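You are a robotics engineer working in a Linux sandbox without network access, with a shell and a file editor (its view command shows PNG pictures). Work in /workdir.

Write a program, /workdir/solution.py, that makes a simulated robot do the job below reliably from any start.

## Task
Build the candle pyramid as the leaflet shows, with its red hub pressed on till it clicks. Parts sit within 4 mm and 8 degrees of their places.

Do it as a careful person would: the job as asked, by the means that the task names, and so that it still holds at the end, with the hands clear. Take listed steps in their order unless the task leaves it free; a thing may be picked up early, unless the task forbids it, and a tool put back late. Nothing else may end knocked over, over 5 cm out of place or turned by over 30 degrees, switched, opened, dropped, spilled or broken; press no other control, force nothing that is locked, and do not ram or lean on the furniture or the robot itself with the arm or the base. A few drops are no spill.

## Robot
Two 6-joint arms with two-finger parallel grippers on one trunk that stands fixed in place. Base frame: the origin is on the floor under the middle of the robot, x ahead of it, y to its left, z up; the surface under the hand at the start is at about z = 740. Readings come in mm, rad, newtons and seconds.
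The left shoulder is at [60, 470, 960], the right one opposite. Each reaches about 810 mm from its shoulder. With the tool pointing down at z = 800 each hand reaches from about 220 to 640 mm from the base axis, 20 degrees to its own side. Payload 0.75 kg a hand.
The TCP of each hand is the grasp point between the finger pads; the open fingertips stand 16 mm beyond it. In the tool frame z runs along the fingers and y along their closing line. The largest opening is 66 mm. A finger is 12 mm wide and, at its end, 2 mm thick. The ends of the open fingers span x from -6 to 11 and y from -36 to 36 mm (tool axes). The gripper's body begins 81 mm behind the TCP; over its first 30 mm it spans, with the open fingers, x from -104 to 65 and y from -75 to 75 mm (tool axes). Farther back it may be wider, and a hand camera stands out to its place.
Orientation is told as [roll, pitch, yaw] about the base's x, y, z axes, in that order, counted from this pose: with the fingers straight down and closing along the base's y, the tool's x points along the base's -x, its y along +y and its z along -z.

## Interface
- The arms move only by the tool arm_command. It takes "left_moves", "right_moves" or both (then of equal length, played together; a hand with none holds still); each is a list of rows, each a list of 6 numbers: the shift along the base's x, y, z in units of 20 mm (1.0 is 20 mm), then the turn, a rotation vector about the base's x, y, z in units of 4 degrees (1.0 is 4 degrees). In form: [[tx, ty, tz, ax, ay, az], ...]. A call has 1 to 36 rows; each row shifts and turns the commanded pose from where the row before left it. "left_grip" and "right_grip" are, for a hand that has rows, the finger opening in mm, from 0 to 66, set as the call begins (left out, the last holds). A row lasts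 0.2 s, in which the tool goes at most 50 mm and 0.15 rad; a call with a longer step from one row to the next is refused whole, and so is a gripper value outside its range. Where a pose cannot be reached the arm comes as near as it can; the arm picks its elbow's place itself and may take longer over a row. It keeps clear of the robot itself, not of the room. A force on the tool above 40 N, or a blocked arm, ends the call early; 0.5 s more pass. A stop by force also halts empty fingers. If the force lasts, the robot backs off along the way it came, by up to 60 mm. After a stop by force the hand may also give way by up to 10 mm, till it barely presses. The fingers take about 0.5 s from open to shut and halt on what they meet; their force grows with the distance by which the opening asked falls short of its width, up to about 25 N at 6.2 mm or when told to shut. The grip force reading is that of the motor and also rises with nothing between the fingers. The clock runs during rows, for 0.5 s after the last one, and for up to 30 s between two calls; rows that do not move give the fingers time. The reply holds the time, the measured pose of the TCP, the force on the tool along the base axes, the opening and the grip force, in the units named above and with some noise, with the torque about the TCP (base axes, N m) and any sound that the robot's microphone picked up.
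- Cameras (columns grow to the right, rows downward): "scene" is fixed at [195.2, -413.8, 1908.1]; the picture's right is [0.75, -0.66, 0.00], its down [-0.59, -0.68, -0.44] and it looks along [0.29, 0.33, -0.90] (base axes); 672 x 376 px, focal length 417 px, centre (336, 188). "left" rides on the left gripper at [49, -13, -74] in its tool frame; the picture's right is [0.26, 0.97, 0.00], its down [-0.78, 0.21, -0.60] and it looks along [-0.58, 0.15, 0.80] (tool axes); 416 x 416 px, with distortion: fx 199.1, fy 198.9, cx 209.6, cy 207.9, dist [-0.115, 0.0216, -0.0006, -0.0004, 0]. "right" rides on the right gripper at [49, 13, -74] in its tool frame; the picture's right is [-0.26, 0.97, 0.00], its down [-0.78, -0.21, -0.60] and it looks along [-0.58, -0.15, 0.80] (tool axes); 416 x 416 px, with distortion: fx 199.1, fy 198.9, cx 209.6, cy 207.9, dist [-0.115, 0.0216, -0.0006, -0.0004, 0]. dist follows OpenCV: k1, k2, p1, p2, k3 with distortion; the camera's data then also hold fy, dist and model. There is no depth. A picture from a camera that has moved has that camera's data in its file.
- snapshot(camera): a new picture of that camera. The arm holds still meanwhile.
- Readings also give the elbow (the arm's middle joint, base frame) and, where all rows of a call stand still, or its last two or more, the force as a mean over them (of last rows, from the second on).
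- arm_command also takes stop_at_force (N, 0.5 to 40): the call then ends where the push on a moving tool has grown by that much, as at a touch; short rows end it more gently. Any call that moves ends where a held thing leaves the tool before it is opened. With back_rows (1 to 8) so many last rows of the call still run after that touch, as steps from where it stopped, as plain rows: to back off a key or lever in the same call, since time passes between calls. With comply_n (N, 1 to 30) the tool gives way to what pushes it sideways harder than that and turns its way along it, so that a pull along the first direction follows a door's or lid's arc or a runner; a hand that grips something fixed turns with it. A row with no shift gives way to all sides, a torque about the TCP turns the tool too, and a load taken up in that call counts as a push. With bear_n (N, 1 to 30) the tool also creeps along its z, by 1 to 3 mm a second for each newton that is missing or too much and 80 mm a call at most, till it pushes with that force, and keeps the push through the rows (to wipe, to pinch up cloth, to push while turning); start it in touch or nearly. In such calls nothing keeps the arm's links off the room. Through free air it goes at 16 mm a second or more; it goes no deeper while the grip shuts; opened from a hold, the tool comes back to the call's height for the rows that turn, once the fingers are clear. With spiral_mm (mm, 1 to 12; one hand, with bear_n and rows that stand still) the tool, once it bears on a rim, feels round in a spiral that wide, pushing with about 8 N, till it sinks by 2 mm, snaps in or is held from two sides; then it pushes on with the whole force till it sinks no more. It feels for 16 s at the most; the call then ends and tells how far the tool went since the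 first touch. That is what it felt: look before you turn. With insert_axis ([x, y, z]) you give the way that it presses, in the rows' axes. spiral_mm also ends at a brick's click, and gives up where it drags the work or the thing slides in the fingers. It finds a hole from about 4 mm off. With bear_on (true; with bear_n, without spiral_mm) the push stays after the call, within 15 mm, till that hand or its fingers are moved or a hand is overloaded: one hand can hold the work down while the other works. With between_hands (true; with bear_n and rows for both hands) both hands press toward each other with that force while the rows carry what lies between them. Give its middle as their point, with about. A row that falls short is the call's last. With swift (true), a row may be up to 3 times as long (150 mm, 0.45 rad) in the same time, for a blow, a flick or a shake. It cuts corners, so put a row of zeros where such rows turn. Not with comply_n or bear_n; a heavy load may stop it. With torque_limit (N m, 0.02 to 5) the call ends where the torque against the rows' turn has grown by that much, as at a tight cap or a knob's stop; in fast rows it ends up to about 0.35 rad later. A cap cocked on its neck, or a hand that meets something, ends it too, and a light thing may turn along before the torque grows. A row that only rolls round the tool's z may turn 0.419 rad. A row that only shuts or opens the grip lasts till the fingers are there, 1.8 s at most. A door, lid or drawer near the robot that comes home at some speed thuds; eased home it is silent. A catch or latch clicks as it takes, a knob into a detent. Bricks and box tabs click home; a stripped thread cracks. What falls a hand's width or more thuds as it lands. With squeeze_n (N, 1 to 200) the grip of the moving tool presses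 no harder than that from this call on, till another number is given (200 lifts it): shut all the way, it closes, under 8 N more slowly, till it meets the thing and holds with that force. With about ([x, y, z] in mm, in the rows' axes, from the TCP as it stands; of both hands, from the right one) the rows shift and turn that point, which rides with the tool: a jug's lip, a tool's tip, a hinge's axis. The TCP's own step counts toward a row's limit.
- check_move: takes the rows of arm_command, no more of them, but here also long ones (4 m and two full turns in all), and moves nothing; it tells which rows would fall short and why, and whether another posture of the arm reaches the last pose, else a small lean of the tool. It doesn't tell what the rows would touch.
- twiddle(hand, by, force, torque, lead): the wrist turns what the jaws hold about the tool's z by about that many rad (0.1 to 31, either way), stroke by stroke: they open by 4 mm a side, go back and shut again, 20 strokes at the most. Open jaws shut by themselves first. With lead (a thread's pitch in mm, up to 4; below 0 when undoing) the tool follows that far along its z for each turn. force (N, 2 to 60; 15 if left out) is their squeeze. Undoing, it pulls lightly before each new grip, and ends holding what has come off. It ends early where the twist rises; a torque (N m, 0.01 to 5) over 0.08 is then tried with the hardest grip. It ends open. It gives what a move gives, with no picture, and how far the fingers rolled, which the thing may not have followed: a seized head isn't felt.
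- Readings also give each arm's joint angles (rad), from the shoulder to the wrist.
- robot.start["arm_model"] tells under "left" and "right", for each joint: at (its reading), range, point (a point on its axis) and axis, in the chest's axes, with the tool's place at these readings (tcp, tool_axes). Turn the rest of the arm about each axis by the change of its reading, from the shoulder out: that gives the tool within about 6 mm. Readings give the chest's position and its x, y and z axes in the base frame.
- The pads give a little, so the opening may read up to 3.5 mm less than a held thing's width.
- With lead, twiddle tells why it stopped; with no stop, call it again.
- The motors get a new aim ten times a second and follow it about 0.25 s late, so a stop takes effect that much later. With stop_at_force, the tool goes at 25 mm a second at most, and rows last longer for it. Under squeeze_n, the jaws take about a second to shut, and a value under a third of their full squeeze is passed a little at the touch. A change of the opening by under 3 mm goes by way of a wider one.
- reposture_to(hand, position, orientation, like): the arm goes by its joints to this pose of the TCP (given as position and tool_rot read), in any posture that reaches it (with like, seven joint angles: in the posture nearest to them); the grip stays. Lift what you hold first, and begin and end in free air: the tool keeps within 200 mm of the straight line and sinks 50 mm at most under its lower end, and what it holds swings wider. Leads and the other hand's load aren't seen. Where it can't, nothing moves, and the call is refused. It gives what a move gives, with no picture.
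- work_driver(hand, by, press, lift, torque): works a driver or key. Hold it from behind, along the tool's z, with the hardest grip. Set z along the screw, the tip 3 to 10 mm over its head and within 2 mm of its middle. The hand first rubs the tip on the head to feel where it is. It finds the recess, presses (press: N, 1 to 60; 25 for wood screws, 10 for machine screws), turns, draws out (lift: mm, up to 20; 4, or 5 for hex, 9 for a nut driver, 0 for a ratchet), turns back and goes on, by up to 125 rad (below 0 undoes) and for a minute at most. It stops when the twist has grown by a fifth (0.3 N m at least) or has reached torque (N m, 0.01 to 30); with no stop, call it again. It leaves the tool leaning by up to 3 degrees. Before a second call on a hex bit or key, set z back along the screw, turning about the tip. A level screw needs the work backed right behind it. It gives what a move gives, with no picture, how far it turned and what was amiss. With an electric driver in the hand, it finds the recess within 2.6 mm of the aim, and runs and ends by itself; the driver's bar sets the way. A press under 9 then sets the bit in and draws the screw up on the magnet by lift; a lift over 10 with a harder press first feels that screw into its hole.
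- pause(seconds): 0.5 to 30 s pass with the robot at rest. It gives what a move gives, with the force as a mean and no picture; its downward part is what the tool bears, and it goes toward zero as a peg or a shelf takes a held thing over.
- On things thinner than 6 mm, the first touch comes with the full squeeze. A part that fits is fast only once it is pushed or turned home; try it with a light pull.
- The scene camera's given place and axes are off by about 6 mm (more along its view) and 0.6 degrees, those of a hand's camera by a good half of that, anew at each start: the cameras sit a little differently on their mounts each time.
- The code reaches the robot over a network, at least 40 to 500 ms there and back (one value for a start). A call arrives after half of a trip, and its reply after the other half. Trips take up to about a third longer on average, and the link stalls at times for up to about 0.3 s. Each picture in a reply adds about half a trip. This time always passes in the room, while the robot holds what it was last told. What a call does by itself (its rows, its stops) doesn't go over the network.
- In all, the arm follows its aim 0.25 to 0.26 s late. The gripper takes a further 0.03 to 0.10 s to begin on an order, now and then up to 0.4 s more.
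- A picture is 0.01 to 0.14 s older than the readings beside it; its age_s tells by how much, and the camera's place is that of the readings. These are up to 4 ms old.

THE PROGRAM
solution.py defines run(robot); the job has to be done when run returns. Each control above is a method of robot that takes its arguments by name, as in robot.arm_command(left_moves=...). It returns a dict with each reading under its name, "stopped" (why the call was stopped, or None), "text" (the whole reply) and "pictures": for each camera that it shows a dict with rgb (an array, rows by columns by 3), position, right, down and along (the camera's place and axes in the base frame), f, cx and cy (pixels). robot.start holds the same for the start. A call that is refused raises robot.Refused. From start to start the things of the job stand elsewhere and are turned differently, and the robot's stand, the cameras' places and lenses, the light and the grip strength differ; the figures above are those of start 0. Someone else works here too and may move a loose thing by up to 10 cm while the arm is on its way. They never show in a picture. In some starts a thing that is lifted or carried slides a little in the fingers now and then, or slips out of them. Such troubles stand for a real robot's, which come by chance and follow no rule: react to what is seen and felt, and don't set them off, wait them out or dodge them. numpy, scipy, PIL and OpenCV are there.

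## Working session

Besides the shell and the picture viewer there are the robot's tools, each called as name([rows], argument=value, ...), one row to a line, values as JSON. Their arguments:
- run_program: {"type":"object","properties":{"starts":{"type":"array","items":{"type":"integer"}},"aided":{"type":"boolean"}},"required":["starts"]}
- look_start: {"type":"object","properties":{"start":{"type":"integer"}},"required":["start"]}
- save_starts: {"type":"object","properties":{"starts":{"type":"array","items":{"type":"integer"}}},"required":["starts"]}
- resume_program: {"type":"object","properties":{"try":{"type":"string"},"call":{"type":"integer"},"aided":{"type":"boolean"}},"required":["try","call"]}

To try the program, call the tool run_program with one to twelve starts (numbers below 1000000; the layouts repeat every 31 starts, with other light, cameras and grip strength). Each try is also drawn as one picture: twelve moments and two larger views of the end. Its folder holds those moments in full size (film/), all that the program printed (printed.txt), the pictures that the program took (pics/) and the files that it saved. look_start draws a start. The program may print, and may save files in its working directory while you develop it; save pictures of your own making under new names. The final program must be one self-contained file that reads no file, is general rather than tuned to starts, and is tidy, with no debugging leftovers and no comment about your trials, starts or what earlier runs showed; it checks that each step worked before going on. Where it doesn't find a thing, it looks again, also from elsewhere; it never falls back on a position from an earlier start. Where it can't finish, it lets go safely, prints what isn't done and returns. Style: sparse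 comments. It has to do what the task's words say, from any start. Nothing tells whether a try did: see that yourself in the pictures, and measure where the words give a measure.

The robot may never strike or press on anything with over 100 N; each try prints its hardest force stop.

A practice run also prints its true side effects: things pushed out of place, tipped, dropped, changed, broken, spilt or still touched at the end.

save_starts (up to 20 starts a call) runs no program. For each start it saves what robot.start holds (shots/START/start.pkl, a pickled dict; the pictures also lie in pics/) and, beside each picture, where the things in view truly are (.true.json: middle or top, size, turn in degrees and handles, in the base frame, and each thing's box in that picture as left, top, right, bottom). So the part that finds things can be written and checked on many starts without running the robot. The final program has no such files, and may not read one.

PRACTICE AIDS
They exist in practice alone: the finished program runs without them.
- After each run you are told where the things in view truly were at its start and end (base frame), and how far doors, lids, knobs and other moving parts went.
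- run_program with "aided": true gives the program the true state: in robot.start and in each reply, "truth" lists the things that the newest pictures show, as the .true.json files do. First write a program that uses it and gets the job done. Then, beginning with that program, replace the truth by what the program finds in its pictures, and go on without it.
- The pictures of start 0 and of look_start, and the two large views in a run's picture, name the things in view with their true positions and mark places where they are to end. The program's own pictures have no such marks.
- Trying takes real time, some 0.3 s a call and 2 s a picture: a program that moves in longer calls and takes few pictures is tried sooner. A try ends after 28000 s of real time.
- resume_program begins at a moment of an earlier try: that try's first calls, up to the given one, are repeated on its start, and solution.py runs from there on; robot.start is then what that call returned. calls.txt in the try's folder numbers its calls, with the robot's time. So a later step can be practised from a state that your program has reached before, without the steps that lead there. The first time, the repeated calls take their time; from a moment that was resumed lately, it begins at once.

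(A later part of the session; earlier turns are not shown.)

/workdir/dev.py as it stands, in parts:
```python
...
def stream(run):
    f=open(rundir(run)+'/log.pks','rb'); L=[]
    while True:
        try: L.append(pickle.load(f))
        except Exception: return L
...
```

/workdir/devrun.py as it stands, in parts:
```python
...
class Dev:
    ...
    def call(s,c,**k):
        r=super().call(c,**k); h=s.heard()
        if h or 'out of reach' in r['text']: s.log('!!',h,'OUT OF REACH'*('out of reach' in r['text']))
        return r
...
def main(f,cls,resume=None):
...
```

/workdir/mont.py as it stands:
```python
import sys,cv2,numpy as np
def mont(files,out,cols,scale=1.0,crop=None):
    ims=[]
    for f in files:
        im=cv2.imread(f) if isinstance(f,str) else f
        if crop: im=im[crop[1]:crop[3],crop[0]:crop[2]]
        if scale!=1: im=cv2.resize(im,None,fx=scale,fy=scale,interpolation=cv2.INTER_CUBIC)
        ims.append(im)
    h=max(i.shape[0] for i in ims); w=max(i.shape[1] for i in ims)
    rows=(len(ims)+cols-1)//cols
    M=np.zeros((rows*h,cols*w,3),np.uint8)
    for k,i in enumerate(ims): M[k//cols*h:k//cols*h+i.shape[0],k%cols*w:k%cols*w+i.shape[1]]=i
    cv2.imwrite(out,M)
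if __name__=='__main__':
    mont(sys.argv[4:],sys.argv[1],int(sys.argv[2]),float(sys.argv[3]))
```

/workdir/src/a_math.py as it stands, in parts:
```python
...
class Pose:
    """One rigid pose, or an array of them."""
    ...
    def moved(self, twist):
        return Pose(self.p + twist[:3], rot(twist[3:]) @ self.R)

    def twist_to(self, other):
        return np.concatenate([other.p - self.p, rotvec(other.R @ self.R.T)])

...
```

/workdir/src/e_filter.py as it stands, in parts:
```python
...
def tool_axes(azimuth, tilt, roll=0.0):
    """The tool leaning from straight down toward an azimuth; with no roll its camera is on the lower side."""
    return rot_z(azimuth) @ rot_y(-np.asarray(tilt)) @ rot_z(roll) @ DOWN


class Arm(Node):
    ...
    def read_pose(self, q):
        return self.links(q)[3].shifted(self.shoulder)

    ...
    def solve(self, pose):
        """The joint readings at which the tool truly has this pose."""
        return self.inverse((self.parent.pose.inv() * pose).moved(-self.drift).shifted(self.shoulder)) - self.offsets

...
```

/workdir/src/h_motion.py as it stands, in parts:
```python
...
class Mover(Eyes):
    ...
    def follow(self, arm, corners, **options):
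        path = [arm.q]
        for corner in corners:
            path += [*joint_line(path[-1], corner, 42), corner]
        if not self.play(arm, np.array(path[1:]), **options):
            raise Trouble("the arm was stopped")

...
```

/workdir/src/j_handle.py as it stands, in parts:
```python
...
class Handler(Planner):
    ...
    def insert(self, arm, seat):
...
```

```bash
cd /workdir; cat src/j_handle.py; cat dev.py devrun.py; cat solution.py; cat jl.py; cat o.sh
```

```text
# ---------------------------------------------------------------- handling

class Handler(Planner):
    def confirm(self, arm, body):
        """Looks at a body and makes sure that it is still about where it was."""
        pic = self.look(arm.name, [body])
        fit = pic.fits.get(body)
        if fit and fit.count > 25 and fit.support < 0.4:
            body.trust = -0.1
            raise Trouble(f"the {body.kind} is not where it was")

    def pick(self, arm, body, grip):
        part = PARTS[body.kind]
        self.tag = "pick " + body.kind  #DEV
        self.travel(arm, arm.solve(body.pose * grip * backed(BACK_OFF)), **{arm.name + "_grip": part.opening})
        body.loosen(variances((2, 2, 0.3), (0.3, 0.3, 2)))
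        for distance in (14, 0):
            self.confirm(arm, body)
            self.reach(arm, body.pose * grip * backed(distance), 0.7 + distance / 10)
        self.confirm(arm, body)
        self.log("at grip", arm.pose.twist_to(body.pose * grip))  #DEV
        if norm(arm.pose.p - (body.pose * grip).p) > 1:
            self.reach(arm, body.pose * grip)
        self.grip(arm, 0, squeeze_n=6)
        self.grip(arm, 0, squeeze_n=200)
        self.log("closed", arm.width, arm.pose.twist_to(body.pose * grip))  #DEV
        if abs(arm.width - part.thickness) > 5:
            self.let_go(arm, part.opening)
            raise Trouble(f"the {body.kind} is not in the grip")
        local = arm.pose.inv() * body.pose
        centred = Pose(R=turn_onto(local.R @ grip.R[:, 1], EY) @ local.R)
        contact = grip(PAD)
        body.put(arm, centred.shifted(local(contact) * (1, 0, 1) - centred(contact)), variances(0, 0))
        body.seat, arm.held = None, body
        self.unsettle(arm, 1.0, 2.0)
        self.slide(arm, arm.pose.shifted(EZ * 40), 5, free=False)
        before = body.local  #DEV
        self.look(arm.name, [body])
        self.log("lifted", arm.width, before.twist_to(body.local))  #DEV

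    def unsettle(self, arm, mm, degrees):
        """Allows for the held part having slid or swung between the fingers."""
        to_origin = lever(arm.held.local.p - PAD + 5 * EZ)
        arm.held.loosen(to_origin @ variances(mm * vec(1, 0.3, 1), degrees * vec(0.6, 1, 0.6)) @ to_origin.T)

    def let_go(self, arm, opening):
        self.grip(arm, opening)
        self.slide(arm, arm.pose * backed(BACK_OFF), 8, free=False)

    def aim(self, arm, goal, height):
        """The tool's pose that holds its part this high over a goal."""
        part, body = PARTS[arm.held.kind], arm.held
        now = goal.inv() * body.pose
        turn = heading((turn_onto(now.R[:, 2], EZ) @ now.R)[:, 0])
        return goal * Pose((0, 0, height), rot_z(turn - wrap(turn, part.period) if part.period else turn)) * body.local.inv()

    def inspect(self, arm, host):
        bodies = [body for body in (self.bodies[0], host, arm.held) if body]
        for name in (arm.name, OTHER[arm.name]):
            self.look(name, list(dict.fromkeys(bodies)))

    def insert(self, arm, seat):
        body = arm.held
        part = PARTS[body.kind]
        host = self.of_kind(part.host)[0]
        self.tag = "set " + body.kind  #DEV
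        cost, turn = self.settings(arm, body, host.pose * seat, joined([body.local.inv()]), part.entry + HOVER)
        if not np.isfinite(cost[0]):
            raise Trouble("the seat is out of reach")
        self.travel(arm, arm.solve(host.pose * seat * Pose((0, 0, part.entry + HOVER)) * turn[0] * body.local.inv()))
        self.unsettle(arm, 1.0, 1.5)
        self.watch(self.other(arm), arm, (host.pose * seat)((0, 0, part.entry)))
        for gap in (8, 3, 3):
            self.inspect(arm, host)
            self.report(arm, host, seat, "over")  #DEV
            self.reach(arm, self.aim(arm, host.pose * seat, part.entry + gap), 0.4, body.local.p, 5)
            self.report(arm, host, seat, "moved")  #DEV
        for height in (part.entry - 5, -4):
            self.slide(arm, self.aim(arm, host.pose * seat, height), 2.5, free=False)
            self.report(arm, host, seat, "pushed")  #DEV
            self.unsettle(arm, 1.0, 1.5)
            self.inspect(arm, host)
            self.report(arm, host, seat, "seen")  #DEV
            if (host.pose * seat).local(body.pose.p)[2] > part.entry - 2:
                raise Trouble("it does not go in")
        self.relax(arm)
        body.put(host, host.pose.inv() * body.pose, variances(1.5, 2))
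        body.seat, arm.held = seat, None
        self.let_go(arm, part.opening)
        self.tag = "done " + body.kind  #DEV
        for name in HANDS:
            self.look(name)
        self.log("sits", seat.local(body.local.p), body.local.tilt() / DEG)  #DEV

    def place_next(self, kind):
        part = PARTS[kind]
        host = self.of_kind(part.host)[0]
        for arm in self.arms.values():
            self.park(arm)
        taken = [body.seat for body in self.of_kind(kind)]
        takings = {(arm, body): self.takings(arm, body) for arm in self.arms.values() for body in self.of_kind(kind) if not body.seat and not body.lost}
        plans = []
        for seat in part.seats:
            if seat not in taken:
                setting = {arm: self.settings(arm, self.of_kind(kind)[0], host.pose * seat, part.grips, part.entry + HOVER)[0] for arm in self.arms.values()}
                options = [(total.min(), arm, body, grips[total.argmin()], seat, total.argmin())
                           for (arm, body), (cost, grips) in takings.items() for total in [cost + setting[arm] + part.costs]]
                plans.append(min(options, key=lambda option: option[0]))
        self.log(kind, [(round(p[0], 2), p[1].name, p[5]) for p in plans])  #DEV
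        cost, arm, body, grip, seat, _ = (min if kind == "vane" else max)((plan for plan in plans if np.isfinite(plan[0])), key=lambda plan: plan[0])
        self.pick(arm, body, grip)
        self.checkpoint()  #DEV
        self.insert(arm, seat)
        self.checkpoint()  #DEV
import os,pickle,glob,json,sys,time
os.environ['OMP_NUM_THREADS']=os.environ['OPENBLAS_NUM_THREADS']='1'
for _f in sorted(glob.glob('/workdir/src/*.py')): exec(compile(open(_f).read(),_f,'exec'))
from mont import mont
np.set_printoptions(precision=2,suppress=True,linewidth=200)
NAMES='TABLE WOOD DARK BRASS CREAM RED GREEN RACK BLACK PALE ANY'.split()
PAL=np.array([(128,128,128),(40,100,220),(255,0,255),(0,200,255),(170,255,255),(0,0,255),(0,200,0),(30,40,100),(0,0,0),(255,255,255),(255,128,0)],np.uint8)
def rough_table():
    axis=((np.arange(LEVELS)+0.5)/LEVELS)**2*2.8
    x=colour_features(np.stack(np.meshgrid(axis,axis,axis,indexing='ij'),-1).reshape(-1,3))
    G=[(TABLE,(0,0,-.1),(.13,.13,.4)),(WOOD,(1.15,-.8,-.45),(.25,.35,.3)),(DARK,(.5,-.3,-1.9),(.6,.5,.5)),(BRASS,(.6,-2.2,-.5),(.4,.8,.7)),(CREAM,(.15,-.55,.3),(.15,.25,.25)),
       (RED,(3,-.2,-.8),(.8,.5,.5)),(GREEN,(-1.1,-1,-.8),(.5,.5,.5)),(RACK,(1,-.6,-1.2),(.3,.35,.35)),(BLACK,(0,0,-2),(.25,.25,.7)),(PALE,(0,0,.55),(.15,.15,.15))]
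    P=np.zeros((len(x),10))
    for m,mu,s in G: P[:,m]=(1+(((x-mu)/s)**2).sum(1)/6)**-4.5/np.prod(s)**.5
    P/=P.sum(1,keepdims=True)
    P[:,DARK]=P[:,BLACK]=P[:,DARK]+P[:,BLACK]
    return P.astype(np.float32)
def snaps(f):
    "list of (picture, last reading) from an exploration log"
    L=pickle.load(open(f,'rb')); out=[]; r=L[0][2]
    for e in L:
        if 'left_position' in e[2]: r=e[2]
        if e[0] in('snapshot','start'):
            for n,d in e[2]['pictures'].items():
                p=Picture(n,d); p.reading=r; p.truth=e[2].get('truth'); out.append(p)
    for n in ('left','right','scene'):
        W=[w for w in (p.table_colour() for p in out if p.name==n) if w is not None]
        for p in out:
            if p.name==n and W: p.white=np.median(W,0)
    return out
def bgr(p): return np.ascontiguousarray(p.rgb[...,::-1].astype(np.uint8))
def seg(p): return PAL[Picture.materials.argmax(1)[p.classify(p.rgb)]]
def draw(p,outs=(),s=2,crop=None,pts=None,found=True,flip=True):
    im=cv2.resize(bgr(p),None,fx=s,fy=s,interpolation=cv2.INTER_CUBIC)
    def dot(uv,c,r=1):
        for u,v in uv: cv2.circle(im,(int(((u+.5)*s-.5)*16),int(((v+.5)*s-.5)*16)),int(r*16),c,-1,cv2.LINE_AA,4)
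    for o in outs:
        dot(p.pixels(o.flat),(255,255,0),0.9)
        if found and hasattr(o,'offsets'): dot(p.pixels(o.flat+o.normals*o.offsets[0][:,None]/p.f[0])[o.strength[0]>0],(255,0,255),0.6)
    if pts is not None: dot(p.project(pts),(0,255,0),1.5)
    if crop is not None:
        u,v,r=crop; im=cv2.getRectSubPix(im,(int(2*r*s),int(2*r*s)),(float(u*s),float(v*s)))
    return cv2.rotate(im,cv2.ROTATE_180) if p.name!='scene' and flip else im
def shift_search(p,scene,idx,rng=30):
    "coarse: turn the camera so that the solids' outlines meet their colours"
    sc=np.zeros((2*rng+1,2*rng+1)); pad=rng+4
    for k in idx:
        o=Outline(p,scene,k,5)
        for m in set(o.inner):
            if m==DARK: continue
            c=np.pad(cv2.GaussianBlur(p.chance(*((WOOD,RACK) if m in(WOOD,RACK) else (m,))),(0,0),1),pad,mode='edge'); s=o.inner==m
            for sg in (-1,1):
                for u,v in p.pixels(o.flat[s]+sg*3*o.normals[s]/p.f[0]).round().astype(int):
                    sc-=sg*c[v+pad-rng:v+pad+rng+1,u+pad-rng:u+pad+rng+1]
    v,u=np.unravel_index(sc.argmax(),sc.shape)
    c=scene[idx[0]][1].p; uv=p.project(c); a,b=p.rays([uv,uv+(u-rng,v-rng)])
    p.pose=Pose(p.pose.p,turn_onto(b,a)@p.pose.R)
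def fit_cam(p,scene,idx,sched=(8,5,3,2),sig=(15,15,15,.08,.08,.08)):
    for reach in sched:
        O=[Outline(p,scene,k) for k in idx]
        for o in O: o.search(p,reach)
        for it in range(4):
            H=np.diag(1/np.array(sig)**2); g=H@p.told.twist_to(p.pose); rs=[]
            for o,k in zip(O,idx):
                r,w,J=o.misfit(p.pose,scene[k][1],p.f[0],max(0.8,reach/(1.2+it)))
                J=-J@lever(scene[k][1].p-p.pose.p); w=w*2; H+=J.T*w@J; g+=J.T@(w*r); rs+=list(r[w>0])
            p.pose=p.pose.moved(-np.linalg.solve(H,g))
    p.cov=np.linalg.inv(H); p.outs=O; rs=np.abs(rs)
    return (rs<1).sum(),sum(len(o.points) for o in O),np.median(rs) if len(rs) else 9
def rectify(p,pose,half,px=4,centre=(0,0)):
    a=(np.arange(int(2*half*px))+.5)/px-half
    X,Y=np.meshgrid(a+centre[0],-a+centre[1])
    return np.ascontiguousarray(np.clip(p.sample(p.project(pose(np.stack([X,Y,0*X],-1)))),0,255).astype(np.uint8)[...,::-1])
def grid(im,half,px,centre=(0,0),step=10):
    im=im.copy(); n=im.shape[0]
    for a in np.arange(-400,400,step):
        u=int(round((a-centre[0]+half)*px)); v=int(round((half-(a-centre[1]))*px))
        if 0<=u<n: im[::3,u]=(255,255,0); cv2.putText(im,str(a),(u+1,12),0,.35,(255,255,0))
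        if 0<=v<n: im[v,::3]=(255,255,0); cv2.putText(im,str(a),(1,v-2),0,.35,(255,255,0))
    return im
def truth_pose(t):
    return Pose([*t['centre'][:2],t['foot_top_z'][0]],rot_z(t['yaw']*DEG))
class FakeRobot:
    def __init__(s,start): s.start=start
def from_truth(E,truth,kinds=None,sig=.4):
    SH=dict(base=BASE,pillar=PILLAR,yoke=YOKE)
    for t in truth:
        k=t['name'].split()[-1].rstrip('0123456789')
        if k in SH and t['tilt']<1:
            E.bodies.append(Body(E.known,k,SH[k],truth_pose(t)*Pose([0,-18*(k=='yoke'),0]),variances((sig,sig,.2),(.05,.05,sig)if k!='pillar' else .5)))
def replay(run,setup=from_truth,verbose=False):
    L=pickle.load(open(f'/workdir/runs/{run}/log.pkl','rb')); E=Eyes(FakeRobot(L[0][2])); E.truth=L[0][2].get('truth'); setup(E,E.truth); P=[]
    for e in L:
        if 'left_position' in e[2]:
            for a in E.arms.values(): a.read(e[2])
        if e[0] in('snapshot','start'):
            for n,d in e[2]['pictures'].items():
                t=time.time(); p=E.develop(n,d); before=p.pose; E.study(p); p.scene=E.scene(); P.append(p); p.arms={k:(a.pose,a.width,a.q) for k,a in E.arms.items()}
                p.sig=np.sqrt(np.diag(E.cameras[n].slopes()@E.known.cov@E.cameras[n].slopes().T))
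                if verbose: print(len(P)-1,n,'%.2fs'%(time.time()-t),before.twist_to(p.pose)/U6,' '.join('%s:%d/%.2f/%.0f'%(getattr(b,'kind','fing')[:4],f.count,f.support,getattr(f,'surprise',-1)) for b,f in p.fits.items() if f.count))
    return E,P
U6=np.array([1,1,1,DEG,DEG,DEG])
def show(p,s=2,**k): return draw(p,[f.outline for f in p.fits.values() if f.count],s,**k)
def sheet(ims,name='a',cols=4):
    h=max(i.shape[0] for i in ims); w=max(i.shape[1] for i in ims)
    ims=[np.pad(i,((0,h-i.shape[0]),(0,w-i.shape[1]),(0,0))) for i in ims]; ims+=[0*ims[0]]*(-len(ims)%cols)
    cv2.imwrite(f'/workdir/v/{name}.png',np.vstack([np.hstack(ims[i:i+cols]) for i in range(0,len(ims),cols)]))
def cal(run):
    T,D=pickle.load(open(f'/workdir/cal_{run}.pkl','rb')); P=[]
    for d in D:
        p=Picture.__new__(Picture); p.__dict__.update(d); p.pose=p.told=Pose(*d['pose']); p.rgb=p.rgb.astype(np.float32); P.append(p)
    return {t['name'].split()[-1]:t for t in T},P
def gam(im,g=.6): return (255*(im/255.)**g).astype(np.uint8)
def tool_of(p,h): a=p.arms[h]; return Pose(a[0],a[1])
def side(p,pose,half,px,c,step=10):
    d=p.pose.p-pose.p; z=pose.R[:,2]; n=unit(d-z*(d@z)); pl=Pose(pose.p,np.array([cross(z,n),z,n]).T)
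    return grid(gam(rectify(p,pl,half,px,c),.8),half,px,c,step)
def top(p,pose,half,px,c=(0,0),step=10): return grid(gam(rectify(p,pose,half,px,c),.7),half,px,c,step)
SHAPES=[BASE,LEAFLET,YOKE,HUB,TURNTABLE,PILLAR,TREE,CANDLE,VANE,*RACKS]
def rundir(run): return glob.glob(f'/workdir/runs/{run}')[0]
def stream(run):
    f=open(rundir(run)+'/log.pks','rb'); L=[]
    while True:
        try: L.append(pickle.load(f))
        except Exception: return L
def files(run,L):
    F=sorted(glob.glob(rundir(run)+'/pics/*.png'),key=lambda f:int(os.path.basename(f).split('_')[0])); out={}
    for n in ('left','right','scene'):
        I=[i for i,e in enumerate(L) if n in (e[2].get('pictures') or {})]; G=[f for f in F if f.endswith(n+'.png')]
        for i,f in zip(I[::-1],G[::-1]) if len(G)>=len(I) else zip(I,G): out[i,n]=f
    return out
def calls(run):
    "the calls of a run, with their pictures"
    L=[e for e in stream(run) if e[0]!='pic']; F=files(run,L)
    for i,e in enumerate(L):
        for n,d in (e[2].get('pictures') or {}).items():
            im=cv2.imread(F[i,n])
            if im is not None: d['rgb']=im[...,::-1]
    return L
def pics(run,want=None):
    "pictures of a run with the estimate of their time"
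    S=stream(run); L=[e for e in S if e[0]!='pic']; out={}; F=files(run,L)
    for _,i,r in (e for e in S if e[0]=='pic'):
        if (i,r['name']) not in F or want is not None and not want(i,r): continue
        out[i,r['name']]=r
    P=[]
    for (i,n),r in out.items():
        p=Picture(n,dict(L[i][2]['pictures'][n],rgb=cv2.imread(F[i,n])[...,::-1]))
        p.i=i; p.pose=Pose(*r['pose']); p.white=r['white']; p.r=r; p.tag=r['tag']; p.truth=L[i][2].get('truth')
        p.bodies=[(k,None if s is None else SHAPES[s],Pose(*x),lost,par) for k,s,x,lost,par in r['bodies']]
        p.solids=[(s,x) for k,s,x,lost,par in p.bodies if s and not lost]
        for a,w,q in r['arms'].values(): p.solids+=[(fingers(w),Pose(*a)),(hand_body(w),Pose(*a))]
        P.append(p)
    return P
def overlay(p,s=1,crop=None,dots=True,flip=True):
    im=cv2.resize(gam(bgr(p),.8),None,fx=s,fy=s,interpolation=cv2.INTER_CUBIC)
    for k,(n,sup,sur,x,flat) in p.r['fits'].items():
        if n and dots:
            for u,v in p.pixels(flat): cv2.circle(im,(int(((u+.5)*s-.5)*16),int(((v+.5)*s-.5)*16)),12,(255,255,0) if sup>.55 else (255,0,255),-1,cv2.LINE_AA,4)
    if crop is not None: u,v,r=crop; im=cv2.getRectSubPix(im,(int(2*r*s),int(2*r*s)),(float(u*s),float(v*s)))
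    if p.name!='scene' and flip: im=cv2.rotate(im,cv2.ROTATE_180)
    cv2.putText(im,f'{p.i}{p.name[0]} {p.tag}',(2,14),0,.5,(0,255,255),1); return im
def plan(solids,name=''):
    im=np.full((330,700,3),90,np.uint8)
    for s,x in solids:
        for pc in s.pieces:
            c=x(pc.corners()); uv=np.stack([(650-c[:,1])/2,(800-c[:,0])/2],1).round().astype(np.int32); col=PAL[int(np.ravel(pc.material)[0])].tolist()
            cv2.fillConvexPoly(im,cv2.convexHull(uv),col)
    cv2.putText(im,name,(2,14),0,.5,(0,255,255),1); return im
from dev import *
import traceback,contextlib
def slim(r):
    r=dict(r)
    if r.get('pictures'): r['pictures']={n:{k:v for k,v in d.items() if k!='rgb'} for n,d in r['pictures'].items()}
    return r
class Logged:
    def __init__(s,rb):
        s.rb=rb; s.start=rb.start; s.Refused=rb.Refused; s.n=0; s.f=open('log.pks','wb'); s.put(('start',None,slim(rb.start)))
    def put(s,x): pickle.dump(x,s.f); s.f.flush()
    def __getattr__(s,n):
        def f(**k):
            r=getattr(s.rb,n)(**k); s.n+=1; s.put((n,k,slim(r))); return r
        return f
def pr(P): return (np.array(P.p),np.array(P.R))
class Dev:
    "mixin: records the estimate after each picture"
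    def record(s,pic):
        s.robot.put(('pic',s.robot.n,dict(name=pic.name,pose=pr(pic.pose),white=pic.white,tag=getattr(s,'tag',''),
            bodies=[(b.kind,SHAPES.index(b.shape) if b.shape in SHAPES else None,pr(b.pose),b.lost,getattr(b.parent,'name',getattr(b.parent,'kind',None))) for b in s.bodies],
            arms={k:(pr(a.pose),a.width,a.q) for k,a in s.arms.items()},
            fits={(s.bodies.index(b) if b in s.bodies else b.name):(f.count,f.support,getattr(f,'surprise',-1),pr(f.pose),f.outline.flat.astype('f4') if f.count else None) for b,f in pic.fits.items()})))
    def study(s,pic,*a,**k):
        super().study(pic,*a,**k); s.record(pic)
    def discover(s,pic,*a,**k):
        was=[pic.fits.get(b) for b in s.bodies]; t=time.process_time(); super().discover(pic,*a,**k); s.record(pic)
        print(s.robot.n,pic.name,'discover %.1fs'%(time.process_time()-t),[(b.kind,RESTS.index(pic.fits[b].rest),*b.pose.p[:2].round().astype(int).tolist(),round(float(pic.fits[b].support),2)) for b,w in zip(s.bodies,was) if pic.fits.get(b) is not w],'unsure',' '.join(b.kind[:2]+'%.1f'%b.trust*bool(b.shape) for b in s.bodies if not b.sure))
    def save(s,name):
        d=dict(s.__dict__,n=s.robot.n+s.__dict__.get('n0',0)); d.pop('robot'); Pk(open(name,'wb')).dump(d)
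    def checkpoint(s):
        n=s.robot.n+s.__dict__.get('n0',0); s.save(f'ck_{n}.pkl'); print('== checkpoint',n,'t=%.0f'%s.last['time'],'cpu %.0f'%time.process_time())
    def log(s,*a):
        print(s.robot.n,*[x/U6 if getattr(x,'shape',0)==(6,) else round(float(x),2) if isinstance(x,float) else x for x in a])
    def report(s,arm,host,seat,what):
        b=arm.held; X=(host.pose*seat).inv()*b.pose; J=s.known.relative(host,b); sg=np.sqrt(np.diag(J@s.known.cov@J.T))[:3]
        s.log(what,X.p.round(1),'tilt',(X.R[:2,2]/DEG).round(1),*['yaw %.1f'%(heading(X.R[:,0])/DEG)]*(b.kind in('yoke','vane')),'sig %.1f'%sg.max(),'Fz',arm.force[2],s.fitnote,s.heard())
        s.fitnote=''
    fitnote=''
    def reach(s,arm,goal,tolerance=0.6,point=(0,0,0),*a,**k):
        s.errs=[]; s.want=goal(point),point; super().reach(arm,goal,tolerance,point,*a,**k); s.fitnote+=' e'+'>'.join('%.1f'%e for e in s.errs); s.want=None
    want=None
    def slide(s,arm,*a,**k):
        r=super().slide(arm,*a,**k)
        if s.want: s.errs.append(norm(arm.pose(s.want[1])-s.want[0]))
        return r
    def heard(s):
        t=s.last['text']; return (t[t.index('heard'):].split('\n')[0] if 'heard' in t else '')+(str(s.last['stopped']) if s.last['stopped'] else '')
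    def look(s,name,*a,**k):
        p=super().look(name,*a,**k); s.fitnote=s.fitnote[-25:]+' %s:'%name[0]+','.join('%s%d/%.2f'%(getattr(b,'kind','f')[:2],f.count,f.support) for b,f in p.fits.items())[:60]; return p
    def call(s,c,**k):
        r=super().call(c,**k); h=s.heard()
        if h or 'out of reach' in r['text']: s.log('!!',h,'OUT OF REACH'*('out of reach' in r['text']))
        return r
def shared():
    return SHAPES+[x for p in PARTS.values() for x in p.seats]
class Pk(pickle.Pickler):
    def persistent_id(s,o):
        if isinstance(o,(Shape,Pose)):
            for i,x in enumerate(shared()):
                if x is o: return i
class Un(pickle.Unpickler):
    def persistent_load(s,i): return shared()[i]
def load(name,cls,robot=None):
    M=object.__new__(type('D',(Dev,cls),{})); M.__dict__.update(Un(open(name,'rb')).load()); M.robot=robot or type('R',(),dict(n=0,put=lambda *a:0))(); M.n0=M.n; return M
def main(f,cls,resume=None):
    def run(robot):
        rb=Logged(robot); out=sys.stdout; t=time.process_time()
        with contextlib.redirect_stdout(open('out.txt','w',buffering=1)):
            try:
                if resume:
                    M=load(glob.glob('/workdir/runs/'+resume)[0],cls,rb); print('resume gap',[norm(np.array(robot.start[h+'_position'])-M.last[h+'_position']) for h in HANDS])
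                else: M=type('D',(Dev,cls),{})(rb)
                f(M)
            except Exception: traceback.print_exc(file=sys.stdout); print(traceback.format_exc()[-100:],file=out)
            print('cpu',time.process_time()-t,'calls',rb.n)
    return run
import sys; sys.path.insert(0,'/workdir')
from devrun import *
def job(M):
    arm=M.arms['left']; t=time.time()
    q=arm.solve(Pose((480,20,900),tool_axes(-.5,.8))); M.floor=TABLE_Z; M.follow(arm,[q]); aim=arm.aim.copy()
    def go(d,n=1,hold=1):
        rows=[]
        for k in range(n):
            aim[:]+=d/n; tw=arm.command.twist_to(arm.read_pose(aim)); arm.command=arm.command.moved(tw); rows.append((tw/np.repeat([20,4*DEG],3)).tolist())
        M.call('arm_command',left_moves=rows+[[0]*6]*hold)
    E=np.eye(6)
    for j,s in ((2,.004),(4,.003)):
        for sg,n in ((1,9),(-1,11),(1,7)):
            for _ in range(n): go(E[j]*s*sg,hold=0)
    R=np.random.default_rng(0)
    for n in (1,4):
        for _ in range(25): go(R.choice([-1,1],6)*R.uniform(.3,1.3,6)*vec(.02,.04,.03,.02,.02,.02),n)
    print('wall',time.time()-t,M.last['time'])
run=main(job,Handler)
"joint leads per call"
from dev import *
def leads(run,h):
    L=[e for e in stream(run) if e[0]!='pic']; A=Arm(Filter(),h,L[0][2]); C=A.command; out=[]
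    for i,(n,k,r) in enumerate(L):
        if n=='arm_command' and h+'_moves' in k:
            q0=A.q; aims=[A.inverse(C)]
            for row in k[h+'_moves']: C=C.moved(np.array(row)*np.repeat([20,4*DEG],3)); aims.append(A.inverse(C))
            A.read(r); out.append((i,np.array(aims),q0,A.q,r['time'],A.width))
        elif h+'_position' in r: A.read(r)
    return out
if __name__=='__main__':
    np.set_printoptions(formatter={'float':lambda x:'%4.0f'%x})
    for i,aims,q0,q,t,w in leads(sys.argv[1],sys.argv[2]):
        if int(sys.argv[3])<=i<=int(sys.argv[4]): print(i,len(aims)-1,'daim',1e3*(aims[-1]-aims[0]),'dq',1e3*(q-q0),'lead',1e3*(aims[-1]-q)); Q=q
    print(Q*1e3)
#!/bin/bash
# o.sh run [from-pattern]
sed -n "/${2:-^unsure}/,\$p" runs/$1/out.txt | grep -v '^  \|^Trace' | sed 's/np\.[a-z0-9]*//g' | cut -c1-${3:-200}
```

```bash
cd /workdir; python jl.py 018_start0 left 0 80; cat runs/018_start0/out.txt | tail; cat runs/018_start0/calls.txt | head -20
```

```text
1 11 daim [ 370  464 -135 -742 -1000  440] dq [ 368  459 -123 -743 -999  445] lead [   1   -0  -25    3   -4   -4]
2 1 daim [  -0    0    4   -0    0   -0] dq [   0    2   -1    7   -3   -9] lead [   1   -2  -20   -4   -1    5]
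3 1 daim [   0   -0    4   -0   -0    0] dq [   0    0    0   -6    2    6] lead [   1   -2  -16    2   -3   -1]
4 1 daim [   0    0    4    0    0   -0] dq [   0    2    1   -8   -2    7] lead [   1   -4  -13   10   -1   -8]
5 1 daim [  -0    0    4   -0   -0    0] dq [   0    0    7   -9   -4    8] lead [   1   -4  -16   19    3  -16]
6 1 daim [   0    0    4    0    0   -0] dq [   0    0    0   19    4   -8] lead [   1   -4  -12   -0   -1   -8]
7 1 daim [   0    0    4   -0   -0    0] dq [   0    0    6   -7   -2    1] lead [   1   -4  -14    7    1   -9]
8 1 daim [  -0    0    4    0   -0   -0] dq [   0    0    1    7    5   -3] lead [   1   -4  -11   -0   -4   -6]
9 1 daim [  -0   -0    4    0    0   -0] dq [   0    0    9  -10   -5    3] lead [   1   -4  -16   10    1   -9]
10 1 daim [   0    0    4   -0    0    0] dq [   0    0    2    5    9   -3] lead [   1   -4  -14    5   -8   -6]
11 1 daim [  -0   -0   -4    0    0   -0] dq [   0    0    0    9   -5   -4] lead [   1   -4  -18   -4   -3   -2]
12 1 daim [   0    0   -4   -0   -0    0] dq [   0    0    0    7    1   -8] lead [   1   -4  -22  -11   -4    6]
13 1 daim [   0    0   -4    0    0   -0] dq [   0    2   -2   -7   -1    1] lead [   1   -6  -24   -4   -3    5]
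14 1 daim [  -0   -0   -4    0    0    0] dq [   0    0    0    1    0    0] lead [   1   -6  -28   -5   -3    5]
15 1 daim [  -0    0   -4   -0   -0    0] dq [   0    0  -10    7    3   -5] lead [   1   -6  -22  -12   -6   10]
16 1 daim [   0   -0   -4    0    0   -0] dq [   0    0   -2  -12    0   11] lead [   1   -6  -24   -0   -6   -1]
17 1 daim [  -0    0   -4   -0   -0    0] dq [   0    0    0    5   -5   -4] lead [   1   -6  -28   -5   -1    3]
18 1 daim [  -0    0   -4    0    0   -0] dq [   0    0  -11   -5    7    4] lead [   1   -6  -21   -0   -8   -1]
19 1 daim [   0    0   -4   -0   -0    0] dq [   0    0    0    4   -5   -2] lead [   1   -6  -25   -4   -3    1]
20 1 daim [  -0   -0   -4   -0    0   -0] dq [   0    0   -5   10    1  -12] lead [   1   -6  -24  -14   -4   13]
21 1 daim [   0    0   -4   -0    0    0] dq [   0    0   -7  -10    6   12] lead [   1   -6  -21   -4  -10    1]
22 1 daim [  -0   -0    4    0   -0   -0] dq [   0    0    0   -9  -11    5] lead [   1   -6  -17    5    1   -4]
23 1 daim [   0    0    4   -0    0    0] dq [   2    0    0    0    5    0] lead [  -1   -6  -13    5   -4   -4]
24 1 daim [   0    0    4   -0   -0    0] dq [   0    0    0   -9    0    7] lead [  -1   -6   -9   14   -4  -11]
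25 1 daim [   0   -0    4   -0   -0    0] dq [   0    0    4   16    2   -7] lead [  -1   -6   -9   -2   -6   -4]
26 1 daim [   0    0    4    0    0   -0] dq [   0    0    7   -4   -3   -2] lead [  -1   -6  -12    2   -3   -2]
27 1 daim [  -0    0    4   -0   -0    0] dq [   0    0    7   -8   -4    9] lead [  -1   -6  -15   10    1  -11]
28 1 daim [   0   -0    4    0    0   -0] dq [   0    0    3   -5    5    2] lead [  -1   -6  -14   15   -4  -13]
29 1 daim [   0    0    0   -0    3    0] dq [   0    0    0   -2    0    2] lead [  -1   -6  -14   17   -1  -15]
30 1 daim [   0    0    0    0    3    0] dq [   0    0    0    7    0    0] lead [  -1   -6  -14   10    2  -15]
31 1 daim [  -0    0   -0   -0    3   -0] dq [   0    0    2    0    0    0] lead [  -1   -6  -16   10    5  -15]
32 1 daim [   0   -0    0    0    3    0] dq [   0    0    2   -4    4    0] lead [  -1   -6  -18   14    4  -15]
33 1 daim [   0    0    0   -0    3    0] dq [   0    0    0    0    5    0] lead [  -1   -6  -18   14    2  -15]
34 1 daim [   0    0    0    0    3   -0] dq [   0    0    0    0    0    0] lead [  -1   -6  -18   14    5  -15]
35 1 daim [   0    0    0   -0    3    0] dq [   0    0    0    0    4    0] lead [  -1   -6  -18   14    4  -15]
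36 1 daim [   0    0    0    0    3    0] dq [   0    0    1    2    8   -2] lead [  -1   -6  -19   12   -1  -13]
37 1 daim [   0    0    0    0    3   -0] dq [   0    0    0    0    0    0] lead [  -1   -6  -19   12    2  -13]
38 1 daim [  -0    0   -0    0   -3    0] dq [   0    0    0    0    0    0] lead [  -1   -6  -19   12   -1  -13]
39 1 daim [   0    0    0   -0   -3   -0] dq [   0    0    0    4    4   -2] lead [  -1   -6  -19    8   -8  -11]
40 1 daim [   0   -0    0    0   -3    0] dq [   0    0    0    8   -4   -5] lead [  -1   -6  -19   -0   -7   -6]
41 1 daim [   0    0   -0   -0   -3   -0] dq [   0    1    0    0    0    0] lead [  -1   -7  -19   -0  -10   -6]
42 1 daim [   0   -0    0    0   -3    0] dq [   0    0    0    0   -8    0] lead [  -1   -7  -19   -0   -5   -6]
43 1 daim [  -0    0    0   -0   -3    0] dq [   0    0   -1    0    0    0] lead [  -1   -7  -18   -0   -8   -6]
44 1 daim [   0    0    0   -0   -3   -0] dq [   0    0    0   -2    0    0] lead [  -1   -7  -18    2  -11   -6]
45 1 daim [   0    0    0   -0   -3   -0] dq [   0    0    0   -6  -13    3] lead [  -1   -7  -18    8   -1   -9]
46 1 daim [   0    0    0    0   -3    0] dq [   0    0    0    0    0    0] lead [  -1   -7  -18    8   -4   -9]
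47 1 daim [   0    0    0    0   -3    0] dq [   0    0    0   13   -3  -12] lead [  -1   -7  -18   -5   -4    3]
48 1 daim [   0    0    0   -0   -3    0] dq [   0    0    0    2    0    0] lead [  -1   -7  -18   -7   -7    3]
49 1 daim [   0    0    0   -0    3   -0] dq [   0    0    0    0    0    0] lead [  -1   -7  -18   -7   -4    3]
50 1 daim [   0    0    0    0    3    0] dq [   0    0    0   -3    3    0] lead [  -1   -7  -18   -4   -4    3]
51 1 daim [   0    0    0   -0    3    0] dq [   0    0    0   -6    0    4] lead [  -1   -7  -18    2   -1   -1]
52 1 daim [   0    0    0   -0    3   -0] dq [   0    0    0   -5   -1    5] lead [  -1   -7  -18    7    3   -6]
53 1 daim [   0    0    0    0    3   -0] dq [   0    0    0    4    7   -2] lead [  -1   -7  -18    3   -1   -4]
54 1 daim [   0    0    0   -0    3    0] dq [   0    0    0    0    0    0] lead [  -1   -7  -18    3    2   -4]
55 1 daim [  -0    0   -0    0    3   -0] dq [   0    0    0    5    8   -3] lead [  -1   -7  -18   -2   -3   -1]
56 2 daim [   6   45   36  -18  -21  -17] dq [   0   37   34  -26  -28  -11] lead [   5    0  -15    6    5   -7]
57 2 daim [  23   13  -31   10   23  -17] dq [  26   12  -17   17   27  -26] lead [   2    2  -29   -2    1    2]
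58 2 daim [  -8  -39  -28  -18  -14  -26] dq [   0   -8  -33  -35  -13  -11] lead [  -6  -29  -25   15    0  -13]
59 2 daim [  20   28  -13   20   17   12] dq [  12    1  -16   37   21   -3] lead [   1   -3  -22   -2   -4    3]
60 2 daim [ -13  -35   19   18  -13   14] dq [  -2   -8    5    7  -12   24] lead [ -10  -29   -8    9   -5   -8]
61 2 daim [  -8   45  -33  -11   24    7] dq [  -7   17  -14  -14   19   13] lead [ -10   -1  -27   12   -1  -13]
62 2 daim [  22  -21   11  -14   10   -8] dq [   9    0   -3   -7    9  -18] lead [   2  -22  -13    5    0   -3]
63 2 daim [  10   50   20   -8   19   25] dq [   9   24   26  -10   21   30] lead [   3    3  -19    7   -2   -9]
64 2 daim [ -15  -37  -39   25  -15  -21] dq [  -4  -14  -24   33  -14  -30] lead [  -7  -19  -34   -1   -3    0]
65 2 daim [ -14  -41  -30   25   -8   21] dq [ -17  -38  -34   28   -9   18] lead [  -4  -23  -30   -4   -2    3]
[ 946  623 1401 -710  478  976]
                ~~~~~~~~~~~~~~~~~~~~~~~~~~~~^^^^^^^^^^^^^
  File "/workdir/devrun.py", line 13, in f
    r=getattr(s.rb,n)(**k); s.n+=1; s.put((n,k,slim(r))); return r
           ~~~~~~~~~~~~^^
Refused: row 1 steps farther than a row can; nothing moved
cpu 0.2699878390000001 calls 65
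1 2.8 s arm_command
2 3.6 s arm_command
3 4.4 s arm_command
4 5.2 s arm_command
5 6.0 s arm_command
6 6.8 s arm_command
7 7.7 s arm_command
8 8.6 s arm_command
9 9.4 s arm_command
10 10.2 s arm_command
11 11.0 s arm_command
12 11.8 s arm_command
13 12.6 s arm_command
14 13.4 s arm_command
15 14.2 s arm_command
16 15.0 s arm_command
17 15.8 s arm_command
18 16.5 s arm_command
19 17.3 s arm_command
20 18.1 s arm_command
```

```bash
cd /workdir; cat > t25.py <<'E'
from dev import *
L=[e for e in stream('018_start0') if e[0]!='pic']
print(L[5][2]['text']); print(L[5][1])
for i in range(1,30): 
    r=L[i][2]; print(i,r['left_position'],r['left_tool_rot'],r['left_joint angles'],r['left_elbow'])
E
python t25.py
```

```text
time: 6.0
left_position: [477.6, 19.1, 891.9]
left_tool_rot: [0.009, -0.796, -0.511]
left_wrist_force: [2.1, -2.3, 3.2]
left_wrist_torque: [0.12, 0.03, 0.07]
left_width: 65.9
left_gripper_force: 0.2
left_joint angles: [0.918, 0.597, 0.0, 1.471, -0.761, 0.436, 1.005]
left_elbow: [191.3, 297.4, 1171.7]
right_position: [343.3, -76.7, 972.4]
right_tool_rot: [-0.017, 0.012, 0.005]
right_wrist_force: [1.3, 0.8, -0.6]
right_wrist_torque: [-0.01, 0.05, 0.02]
right_width: 66.0
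right_gripper_force: 0.1
right_joint angles: [0.946, 0.476, 0.0, 1.187, 0.0, 1.503, 0.939]
right_elbow: [171.6, -316.4, 1200.1]
left joints allow a turn about the tool's z of: [4.014, -2.094]
chest position: [0.0, -0.0, 960.2]
chest axes: [[1.0, 0.0, 0.0], [0.0, 1.0, 0.0], [0.0, 0.0, 1.0]]
{'left_moves': [[-0.0334653254216505, 0.04381987205335349, -0.07978033294753004, 0.04553539898922641, 0.03477547683215367, -1.3016766316909888e-16]]}
1 [477.8, 18.8, 894.4] [0.005, -0.792, -0.506] [0.918, 0.593, 0.0, 1.464, -0.745, 0.443, 0.993] [191.3, 297.4, 1171.7]
2 [477.8, 17.6, 894.7] [0.002, -0.794, -0.508] [0.918, 0.595, 0.0, 1.463, -0.738, 0.44, 0.984] [191.3, 297.4, 1171.7]
3 [478.2, 18.1, 894.5] [0.005, -0.794, -0.506] [0.918, 0.595, 0.0, 1.463, -0.744, 0.442, 0.99] [191.3, 297.4, 1171.7]
4 [478.1, 18.3, 893.9] [0.009, -0.796, -0.509] [0.918, 0.597, 0.0, 1.464, -0.752, 0.44, 0.997] [191.3, 297.4, 1171.7]
5 [477.6, 19.1, 891.9] [0.009, -0.796, -0.511] [0.918, 0.597, 0.0, 1.471, -0.761, 0.436, 1.005] [191.3, 297.4, 1171.7]
6 [476.4, 19.8, 890.3] [0.001, -0.787, -0.501] [0.918, 0.597, 0.0, 1.471, -0.742, 0.44, 0.997] [191.3, 297.4, 1171.7]
7 [475.8, 20.8, 888.8] [0.007, -0.784, -0.508] [0.918, 0.597, 0.0, 1.477, -0.749, 0.438, 0.998] [191.3, 297.4, 1171.7]
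8 [475.0, 22.1, 887.2] [0.01, -0.777, -0.507] [0.918, 0.597, 0.0, 1.478, -0.742, 0.443, 0.995] [191.3, 297.4, 1171.7]
9 [474.2, 23.1, 885.1] [0.018, -0.776, -0.517] [0.918, 0.597, 0.0, 1.487, -0.752, 0.438, 0.998] [191.3, 297.4, 1171.7]
10 [473.8, 25.1, 883.2] [0.023, -0.768, -0.515] [0.918, 0.597, 0.0, 1.489, -0.747, 0.447, 0.995] [191.3, 297.4, 1171.7]
11 [473.0, 23.9, 882.9] [0.014, -0.766, -0.51] [0.918, 0.597, 0.0, 1.489, -0.738, 0.442, 0.991] [191.3, 297.4, 1171.7]
12 [472.5, 23.9, 882.5] [0.014, -0.765, -0.513] [0.918, 0.597, 0.0, 1.489, -0.731, 0.443, 0.983] [192.5, 295.3, 1172.9]
13 [473.0, 23.5, 883.1] [0.019, -0.768, -0.52] [0.918, 0.599, 0.0, 1.487, -0.738, 0.442, 0.984] [192.5, 295.3, 1172.9]
14 [473.3, 23.4, 883.2] [0.018, -0.768, -0.518] [0.918, 0.599, 0.0, 1.487, -0.737, 0.442, 0.984] [192.5, 295.3, 1172.9]
15 [474.3, 21.9, 886.3] [0.01, -0.772, -0.511] [0.918, 0.599, 0.0, 1.477, -0.73, 0.445, 0.979] [192.5, 295.3, 1172.9]
16 [475.6, 21.3, 887.7] [0.014, -0.778, -0.511] [0.918, 0.599, 0.0, 1.475, -0.742, 0.445, 0.99] [192.5, 295.3, 1172.9]
17 [475.0, 20.3, 887.7] [0.007, -0.78, -0.509] [0.918, 0.599, 0.0, 1.475, -0.737, 0.44, 0.986] [192.5, 295.3, 1172.9]
18 [477.3, 19.7, 891.4] [0.011, -0.787, -0.508] [0.918, 0.599, 0.0, 1.464, -0.742, 0.447, 0.99] [192.5, 295.3, 1172.9]
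19 [477.1, 18.4, 891.7] [0.003, -0.789, -0.506] [0.918, 0.599, 0.0, 1.464, -0.738, 0.442, 0.988] [192.5, 295.3, 1172.9]
20 [477.5, 17.4, 893.3] [0.003, -0.789, -0.508] [0.918, 0.599, 0.0, 1.459, -0.728, 0.443, 0.976] [192.5, 295.3, 1172.9]
21 [479.3, 16.9, 895.9] [0.003, -0.796, -0.503] [0.918, 0.599, 0.0, 1.452, -0.738, 0.449, 0.988] [190.7, 298.6, 1174.0]
22 [479.6, 14.9, 897.5] [-0.002, -0.804, -0.504] [0.918, 0.599, 0.0, 1.452, -0.747, 0.438, 0.993] [190.7, 298.6, 1174.0]
23 [479.8, 15.8, 897.0] [0.003, -0.803, -0.505] [0.92, 0.599, 0.0, 1.452, -0.747, 0.443, 0.993] [190.7, 298.6, 1174.0]
24 [480.1, 16.2, 896.9] [0.007, -0.804, -0.508] [0.92, 0.599, 0.0, 1.452, -0.756, 0.443, 1.0] [190.7, 298.6, 1174.0]
25 [478.3, 17.1, 894.4] [0.0, -0.794, -0.497] [0.92, 0.599, 0.0, 1.456, -0.74, 0.445, 0.993] [190.7, 298.6, 1174.0]
26 [477.5, 18.3, 892.3] [0.005, -0.79, -0.508] [0.92, 0.599, 0.0, 1.463, -0.744, 0.442, 0.991] [190.7, 298.6, 1174.0]
27 [476.7, 19.2, 889.8] [0.009, -0.789, -0.512] [0.92, 0.599, 0.0, 1.47, -0.752, 0.438, 1.0] [190.7, 298.6, 1174.0]
28 [476.8, 20.8, 889.2] [0.018, -0.787, -0.515] [0.92, 0.599, 0.0, 1.473, -0.757, 0.443, 1.002] [190.7, 298.6, 1174.0]
29 [476.8, 20.9, 889.0] [0.02, -0.787, -0.515] [0.92, 0.599, 0.0, 1.473, -0.759, 0.443, 1.004] [190.7, 298.6, 1174.0]
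```

```bash
cd /workdir; cat > solution.py <<'E'
import sys; sys.path.insert(0,'/workdir')
from devrun import *
def job(M):
    arm=M.arms['left']; t=time.time()
    q=arm.solve(Pose((480,20,900),tool_axes(-.5,.8))); M.floor=TABLE_Z; M.follow(arm,[q]); aim=arm.aim.copy()
    def go(d,n=1,hold=0,**k):
        rows=[]
        for _ in range(n):
            aim[:]+=d/n; tw=arm.command.twist_to(arm.read_pose(aim)); arm.command=arm.command.moved(tw); rows.append((tw/np.repeat([20,4*DEG],3)).tolist())
        q0=arm.q; t0=M.last['time']; M.call('arm_command',left_moves=rows+[[0]*6]*hold,**k); print(M.robot.n,'%.1f'%(M.last['time']-t0),(1e3*(aim-arm.q)).round().astype(int))
    E=np.eye(6)
    for name,s,k in (('zero',0,{}),('tiny',.00005,{}),('small',.001,{}),('4',.004,{}),('4 hold',.004,dict(hold=4)),('4 in 6',.004,dict(n=6)),('stop',.004,dict(stop_at_force=40)),('swift',.004,dict(swift=True)),('comply',.004,dict(comply_n=30)),('after',.004,{})):
        print(name)
        for i in range(8 if s else 4): go(E[2]*s*(-1)**i,**k)
    print('wall',time.time()-t,M.last['time'])
run=main(job,Handler)
E
```

```text
(no output)
```

run_program(starts=[0], aided=true)

```text
start 0: the program ran to its end; ended at 78 s after 77 calls; force stops 0; side effects: none; picture: runs/019_start0/film.png
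truly, at the start (base frame, mm): pyramid base middle [484.0, 4.0, 760.0], turned -85.0 degrees; turntable middle [579.0, -512.0, 835.0], turned 41.0 degrees; little fir tree middle [380.0, 163.0, 772.0], turned -178.0 degrees; pyramid candle middle [323.0, 427.0, 782.0], turned -94.0 degrees; little fir tree middle [345.0, 297.0, 772.0], turned -118.0 degrees; pyramid candle middle [320.0, 382.0, 782.0], turned -94.0 degrees; little fir tree middle [291.0, 75.0, 772.0], turned 111.0 degrees; pyramid candle middle [316.0, 337.0, 782.0], turned -94.0 degrees; turned pillar middle [504.0, -216.0, 841.0], turned -76.0 degrees; turned pillar middle [514.0, -260.0, 841.0], turned -76.0 degrees; turned pillar middle [525.0, -303.0, 841.0], turned -76.0 degrees; three-armed yoke middle [366.0, -220.0, 745.0], turned -88.0 degrees; pyramid vane middle [579.0, 436.0, 747.0], turned -12.0 degrees; pyramid vane middle [508.0, 365.0, 765.0], turned 0.0 degrees; pyramid vane middle [404.0, 346.0, 747.0], turned 79.0 degrees; pyramid vane middle [508.0, 265.0, 765.0], turned 0.0 degrees
truly, at the end (base frame, mm): pyramid base middle [484.0, 4.0, 760.0], turned -85.0 degrees; turntable middle [579.0, -512.0, 835.0], turned 41.0 degrees; little fir tree middle [380.0, 163.0, 772.0], turned -178.0 degrees; pyramid candle middle [323.0, 427.0, 782.0], turned -94.0 degrees; little fir tree middle [345.0, 297.0, 772.0], turned -118.0 degrees; pyramid candle middle [320.0, 382.0, 782.0], turned -94.0 degrees; little fir tree middle [291.0, 75.0, 772.0], turned 111.0 degrees; pyramid candle middle [316.0, 337.0, 782.0], turned -94.0 degrees; turned pillar middle [504.0, -216.0, 841.0], turned -76.0 degrees; turned pillar middle [514.0, -260.0, 841.0], turned -76.0 degrees; turned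 pillar middle [525.0, -303.0, 841.0], turned -76.0 degrees; three-armed yoke middle [366.0, -220.0, 745.0], turned -88.0 degrees; pyramid vane middle [579.0, 436.0, 747.0], turned -12.0 degrees; pyramid vane middle [508.0, 365.0, 765.0], turned 0.0 degrees; pyramid vane middle [404.0, 346.0, 747.0], turned 79.0 degrees; pyramid vane middle [508.0, 265.0, 765.0], turned 0.0 degrees
```

```bash
cd /workdir; cat runs/019*/out.txt
```

```text
zero
2 0.8 [  3  -2 -27  10  -3 -11]
3 0.8 [  3  -2 -25  10  -3 -11]
4 0.8 [  1  -2 -25  10  -3 -11]
5 0.8 [  1  -2 -25  10  -3 -11]
tiny
6 0.8 [  1  -2 -25  10  -3 -11]
7 0.8 [  1  -2 -24  10  -3 -11]
8 0.8 [  1  -4 -24  10  -3 -11]
9 0.7 [  1  -4 -24  10  -3 -11]
10 0.8 [  1  -4 -24  10  -3 -11]
11 0.8 [  1  -4 -24  10  -3 -11]
12 0.8 [  1  -4 -22  12  -3 -11]
13 0.8 [  1  -4 -22  12  -3 -11]
small
14 0.8 [  1  -4 -21  12  -3 -11]
15 0.8 [  1  -4 -22  12  -3 -11]
16 0.8 [  1  -4 -21  14  -3 -13]
17 0.8 [  1  -4 -22  14  -3 -15]
18 0.8 [  1  -4 -21  14  -3 -15]
19 0.8 [  1  -4 -22  14  -3 -15]
20 0.8 [  1  -4 -21  14  -3 -15]
21 0.8 [  1  -6 -22  14  -3 -15]
4
22 0.8 [  1  -6 -18  -5  -1   5]
23 0.8 [  1  -6 -22  12  -3 -13]
24 0.8 [  1  -6 -18 -12  -3  10]
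25 0.8 [  1  -6 -22   7  -3  -6]
26 0.9 [  1  -6 -18   8  -1  -9]
27 0.8 [  1  -6 -20  -9  -6   8]
28 0.8 [  1  -6 -16  15  -4 -15]
29 0.9 [  1  -6 -20  10  -4 -13]
4 hold
30 1.6 [  1  -6 -18  19  -3 -20]
31 1.6 [  1  -6 -22  14  -3 -16]
32 1.6 [  1  -6 -18  19  -1 -18]
33 1.6 [  1  -6 -22  15  -3 -18]
34 1.5 [ -1  -6 -18  15  -3 -18]
35 1.6 [ -1  -6 -22  14  -3 -16]
36 1.6 [ -1  -6 -18  19  -3 -18]
37 1.6 [ -1  -7 -22  10  -3 -13]
4 in 6
38 1.8 [ -1  -7 -18  17  -3 -16]
39 1.8 [ -1  -7 -22   8  -4 -11]
40 1.8 [ -1  -7 -18  17  -4 -18]
41 1.8 [ -1  -7 -22  15  -4 -18]
42 1.8 [ -1  -7 -18  15  -1 -15]
43 1.8 [ -1  -7 -22   8  -4 -11]
44 1.8 [ -1  -7 -16  17  -4 -16]
45 1.8 [ -1  -7 -20  12  -4 -16]
stop
46 0.8 [ -1  -7 -16  17  -3 -16]
47 0.8 [ -1  -7 -20  12  -4 -16]
48 0.8 [ -1  -7 -16  15  -4 -15]
49 0.8 [ -1  -9 -20  12  -4 -15]
50 0.8 [ -1  -9 -16  17  -3 -18]
51 0.7 [ -1  -9 -20  14  -3 -18]
52 0.8 [ -1  -9 -16  19  -3 -20]
53 0.8 [ -1  -9 -20  15  -3 -20]
swift
54 0.8 [ -1  -9 -16  21  -1 -22]
55 0.9 [ -1  -9 -20  14  -3 -18]
56 0.8 [ -1  -9 -16  17  -3 -18]
57 0.8 [ -1  -9 -20  14  -3 -16]
58 0.8 [ -1  -9 -16  21  -1 -23]
59 0.8 [ -1  -9 -20  15  -4 -20]
60 0.8 [ -1  -9 -16  17  -3 -16]
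61 0.8 [ -1  -9 -20  12  -6 -16]
comply
62 0.8 [ -1  -9 -16  17  -4 -20]
63 0.8 [ -3  -9 -20  12  -4 -16]
64 0.7 [ -3  -9 -16  15  -4 -16]
65 0.8 [ -3  -9 -20  12  -6 -16]
66 0.9 [ -3  -9 -16  15  -4 -16]
67 0.7 [ -3  -9 -18  12  -6 -16]
68 0.8 [ -3  -9 -14  17  -4 -16]
69 0.8 [ -3  -9 -18  12  -6 -16]
after
70 0.8 [ -3  -9 -14  17  -4 -16]
71 0.8 [ -3  -9 -18  14  -4 -16]
72 0.8 [ -3  -9 -14  19  -4 -20]
73 0.8 [ -3  -9 -18  14  -4 -18]
74 0.8 [ -3  -9 -16  19  -4 -20]
75 0.8 [ -3  -9 -20  12  -6 -16]
76 0.8 [ -3  -9 -14  15  -4 -16]
77 0.8 [ -3  -9 -20  12  -4 -16]
wall 87.18598055839539 77.9
cpu 0.3328806740000001 calls 77
```

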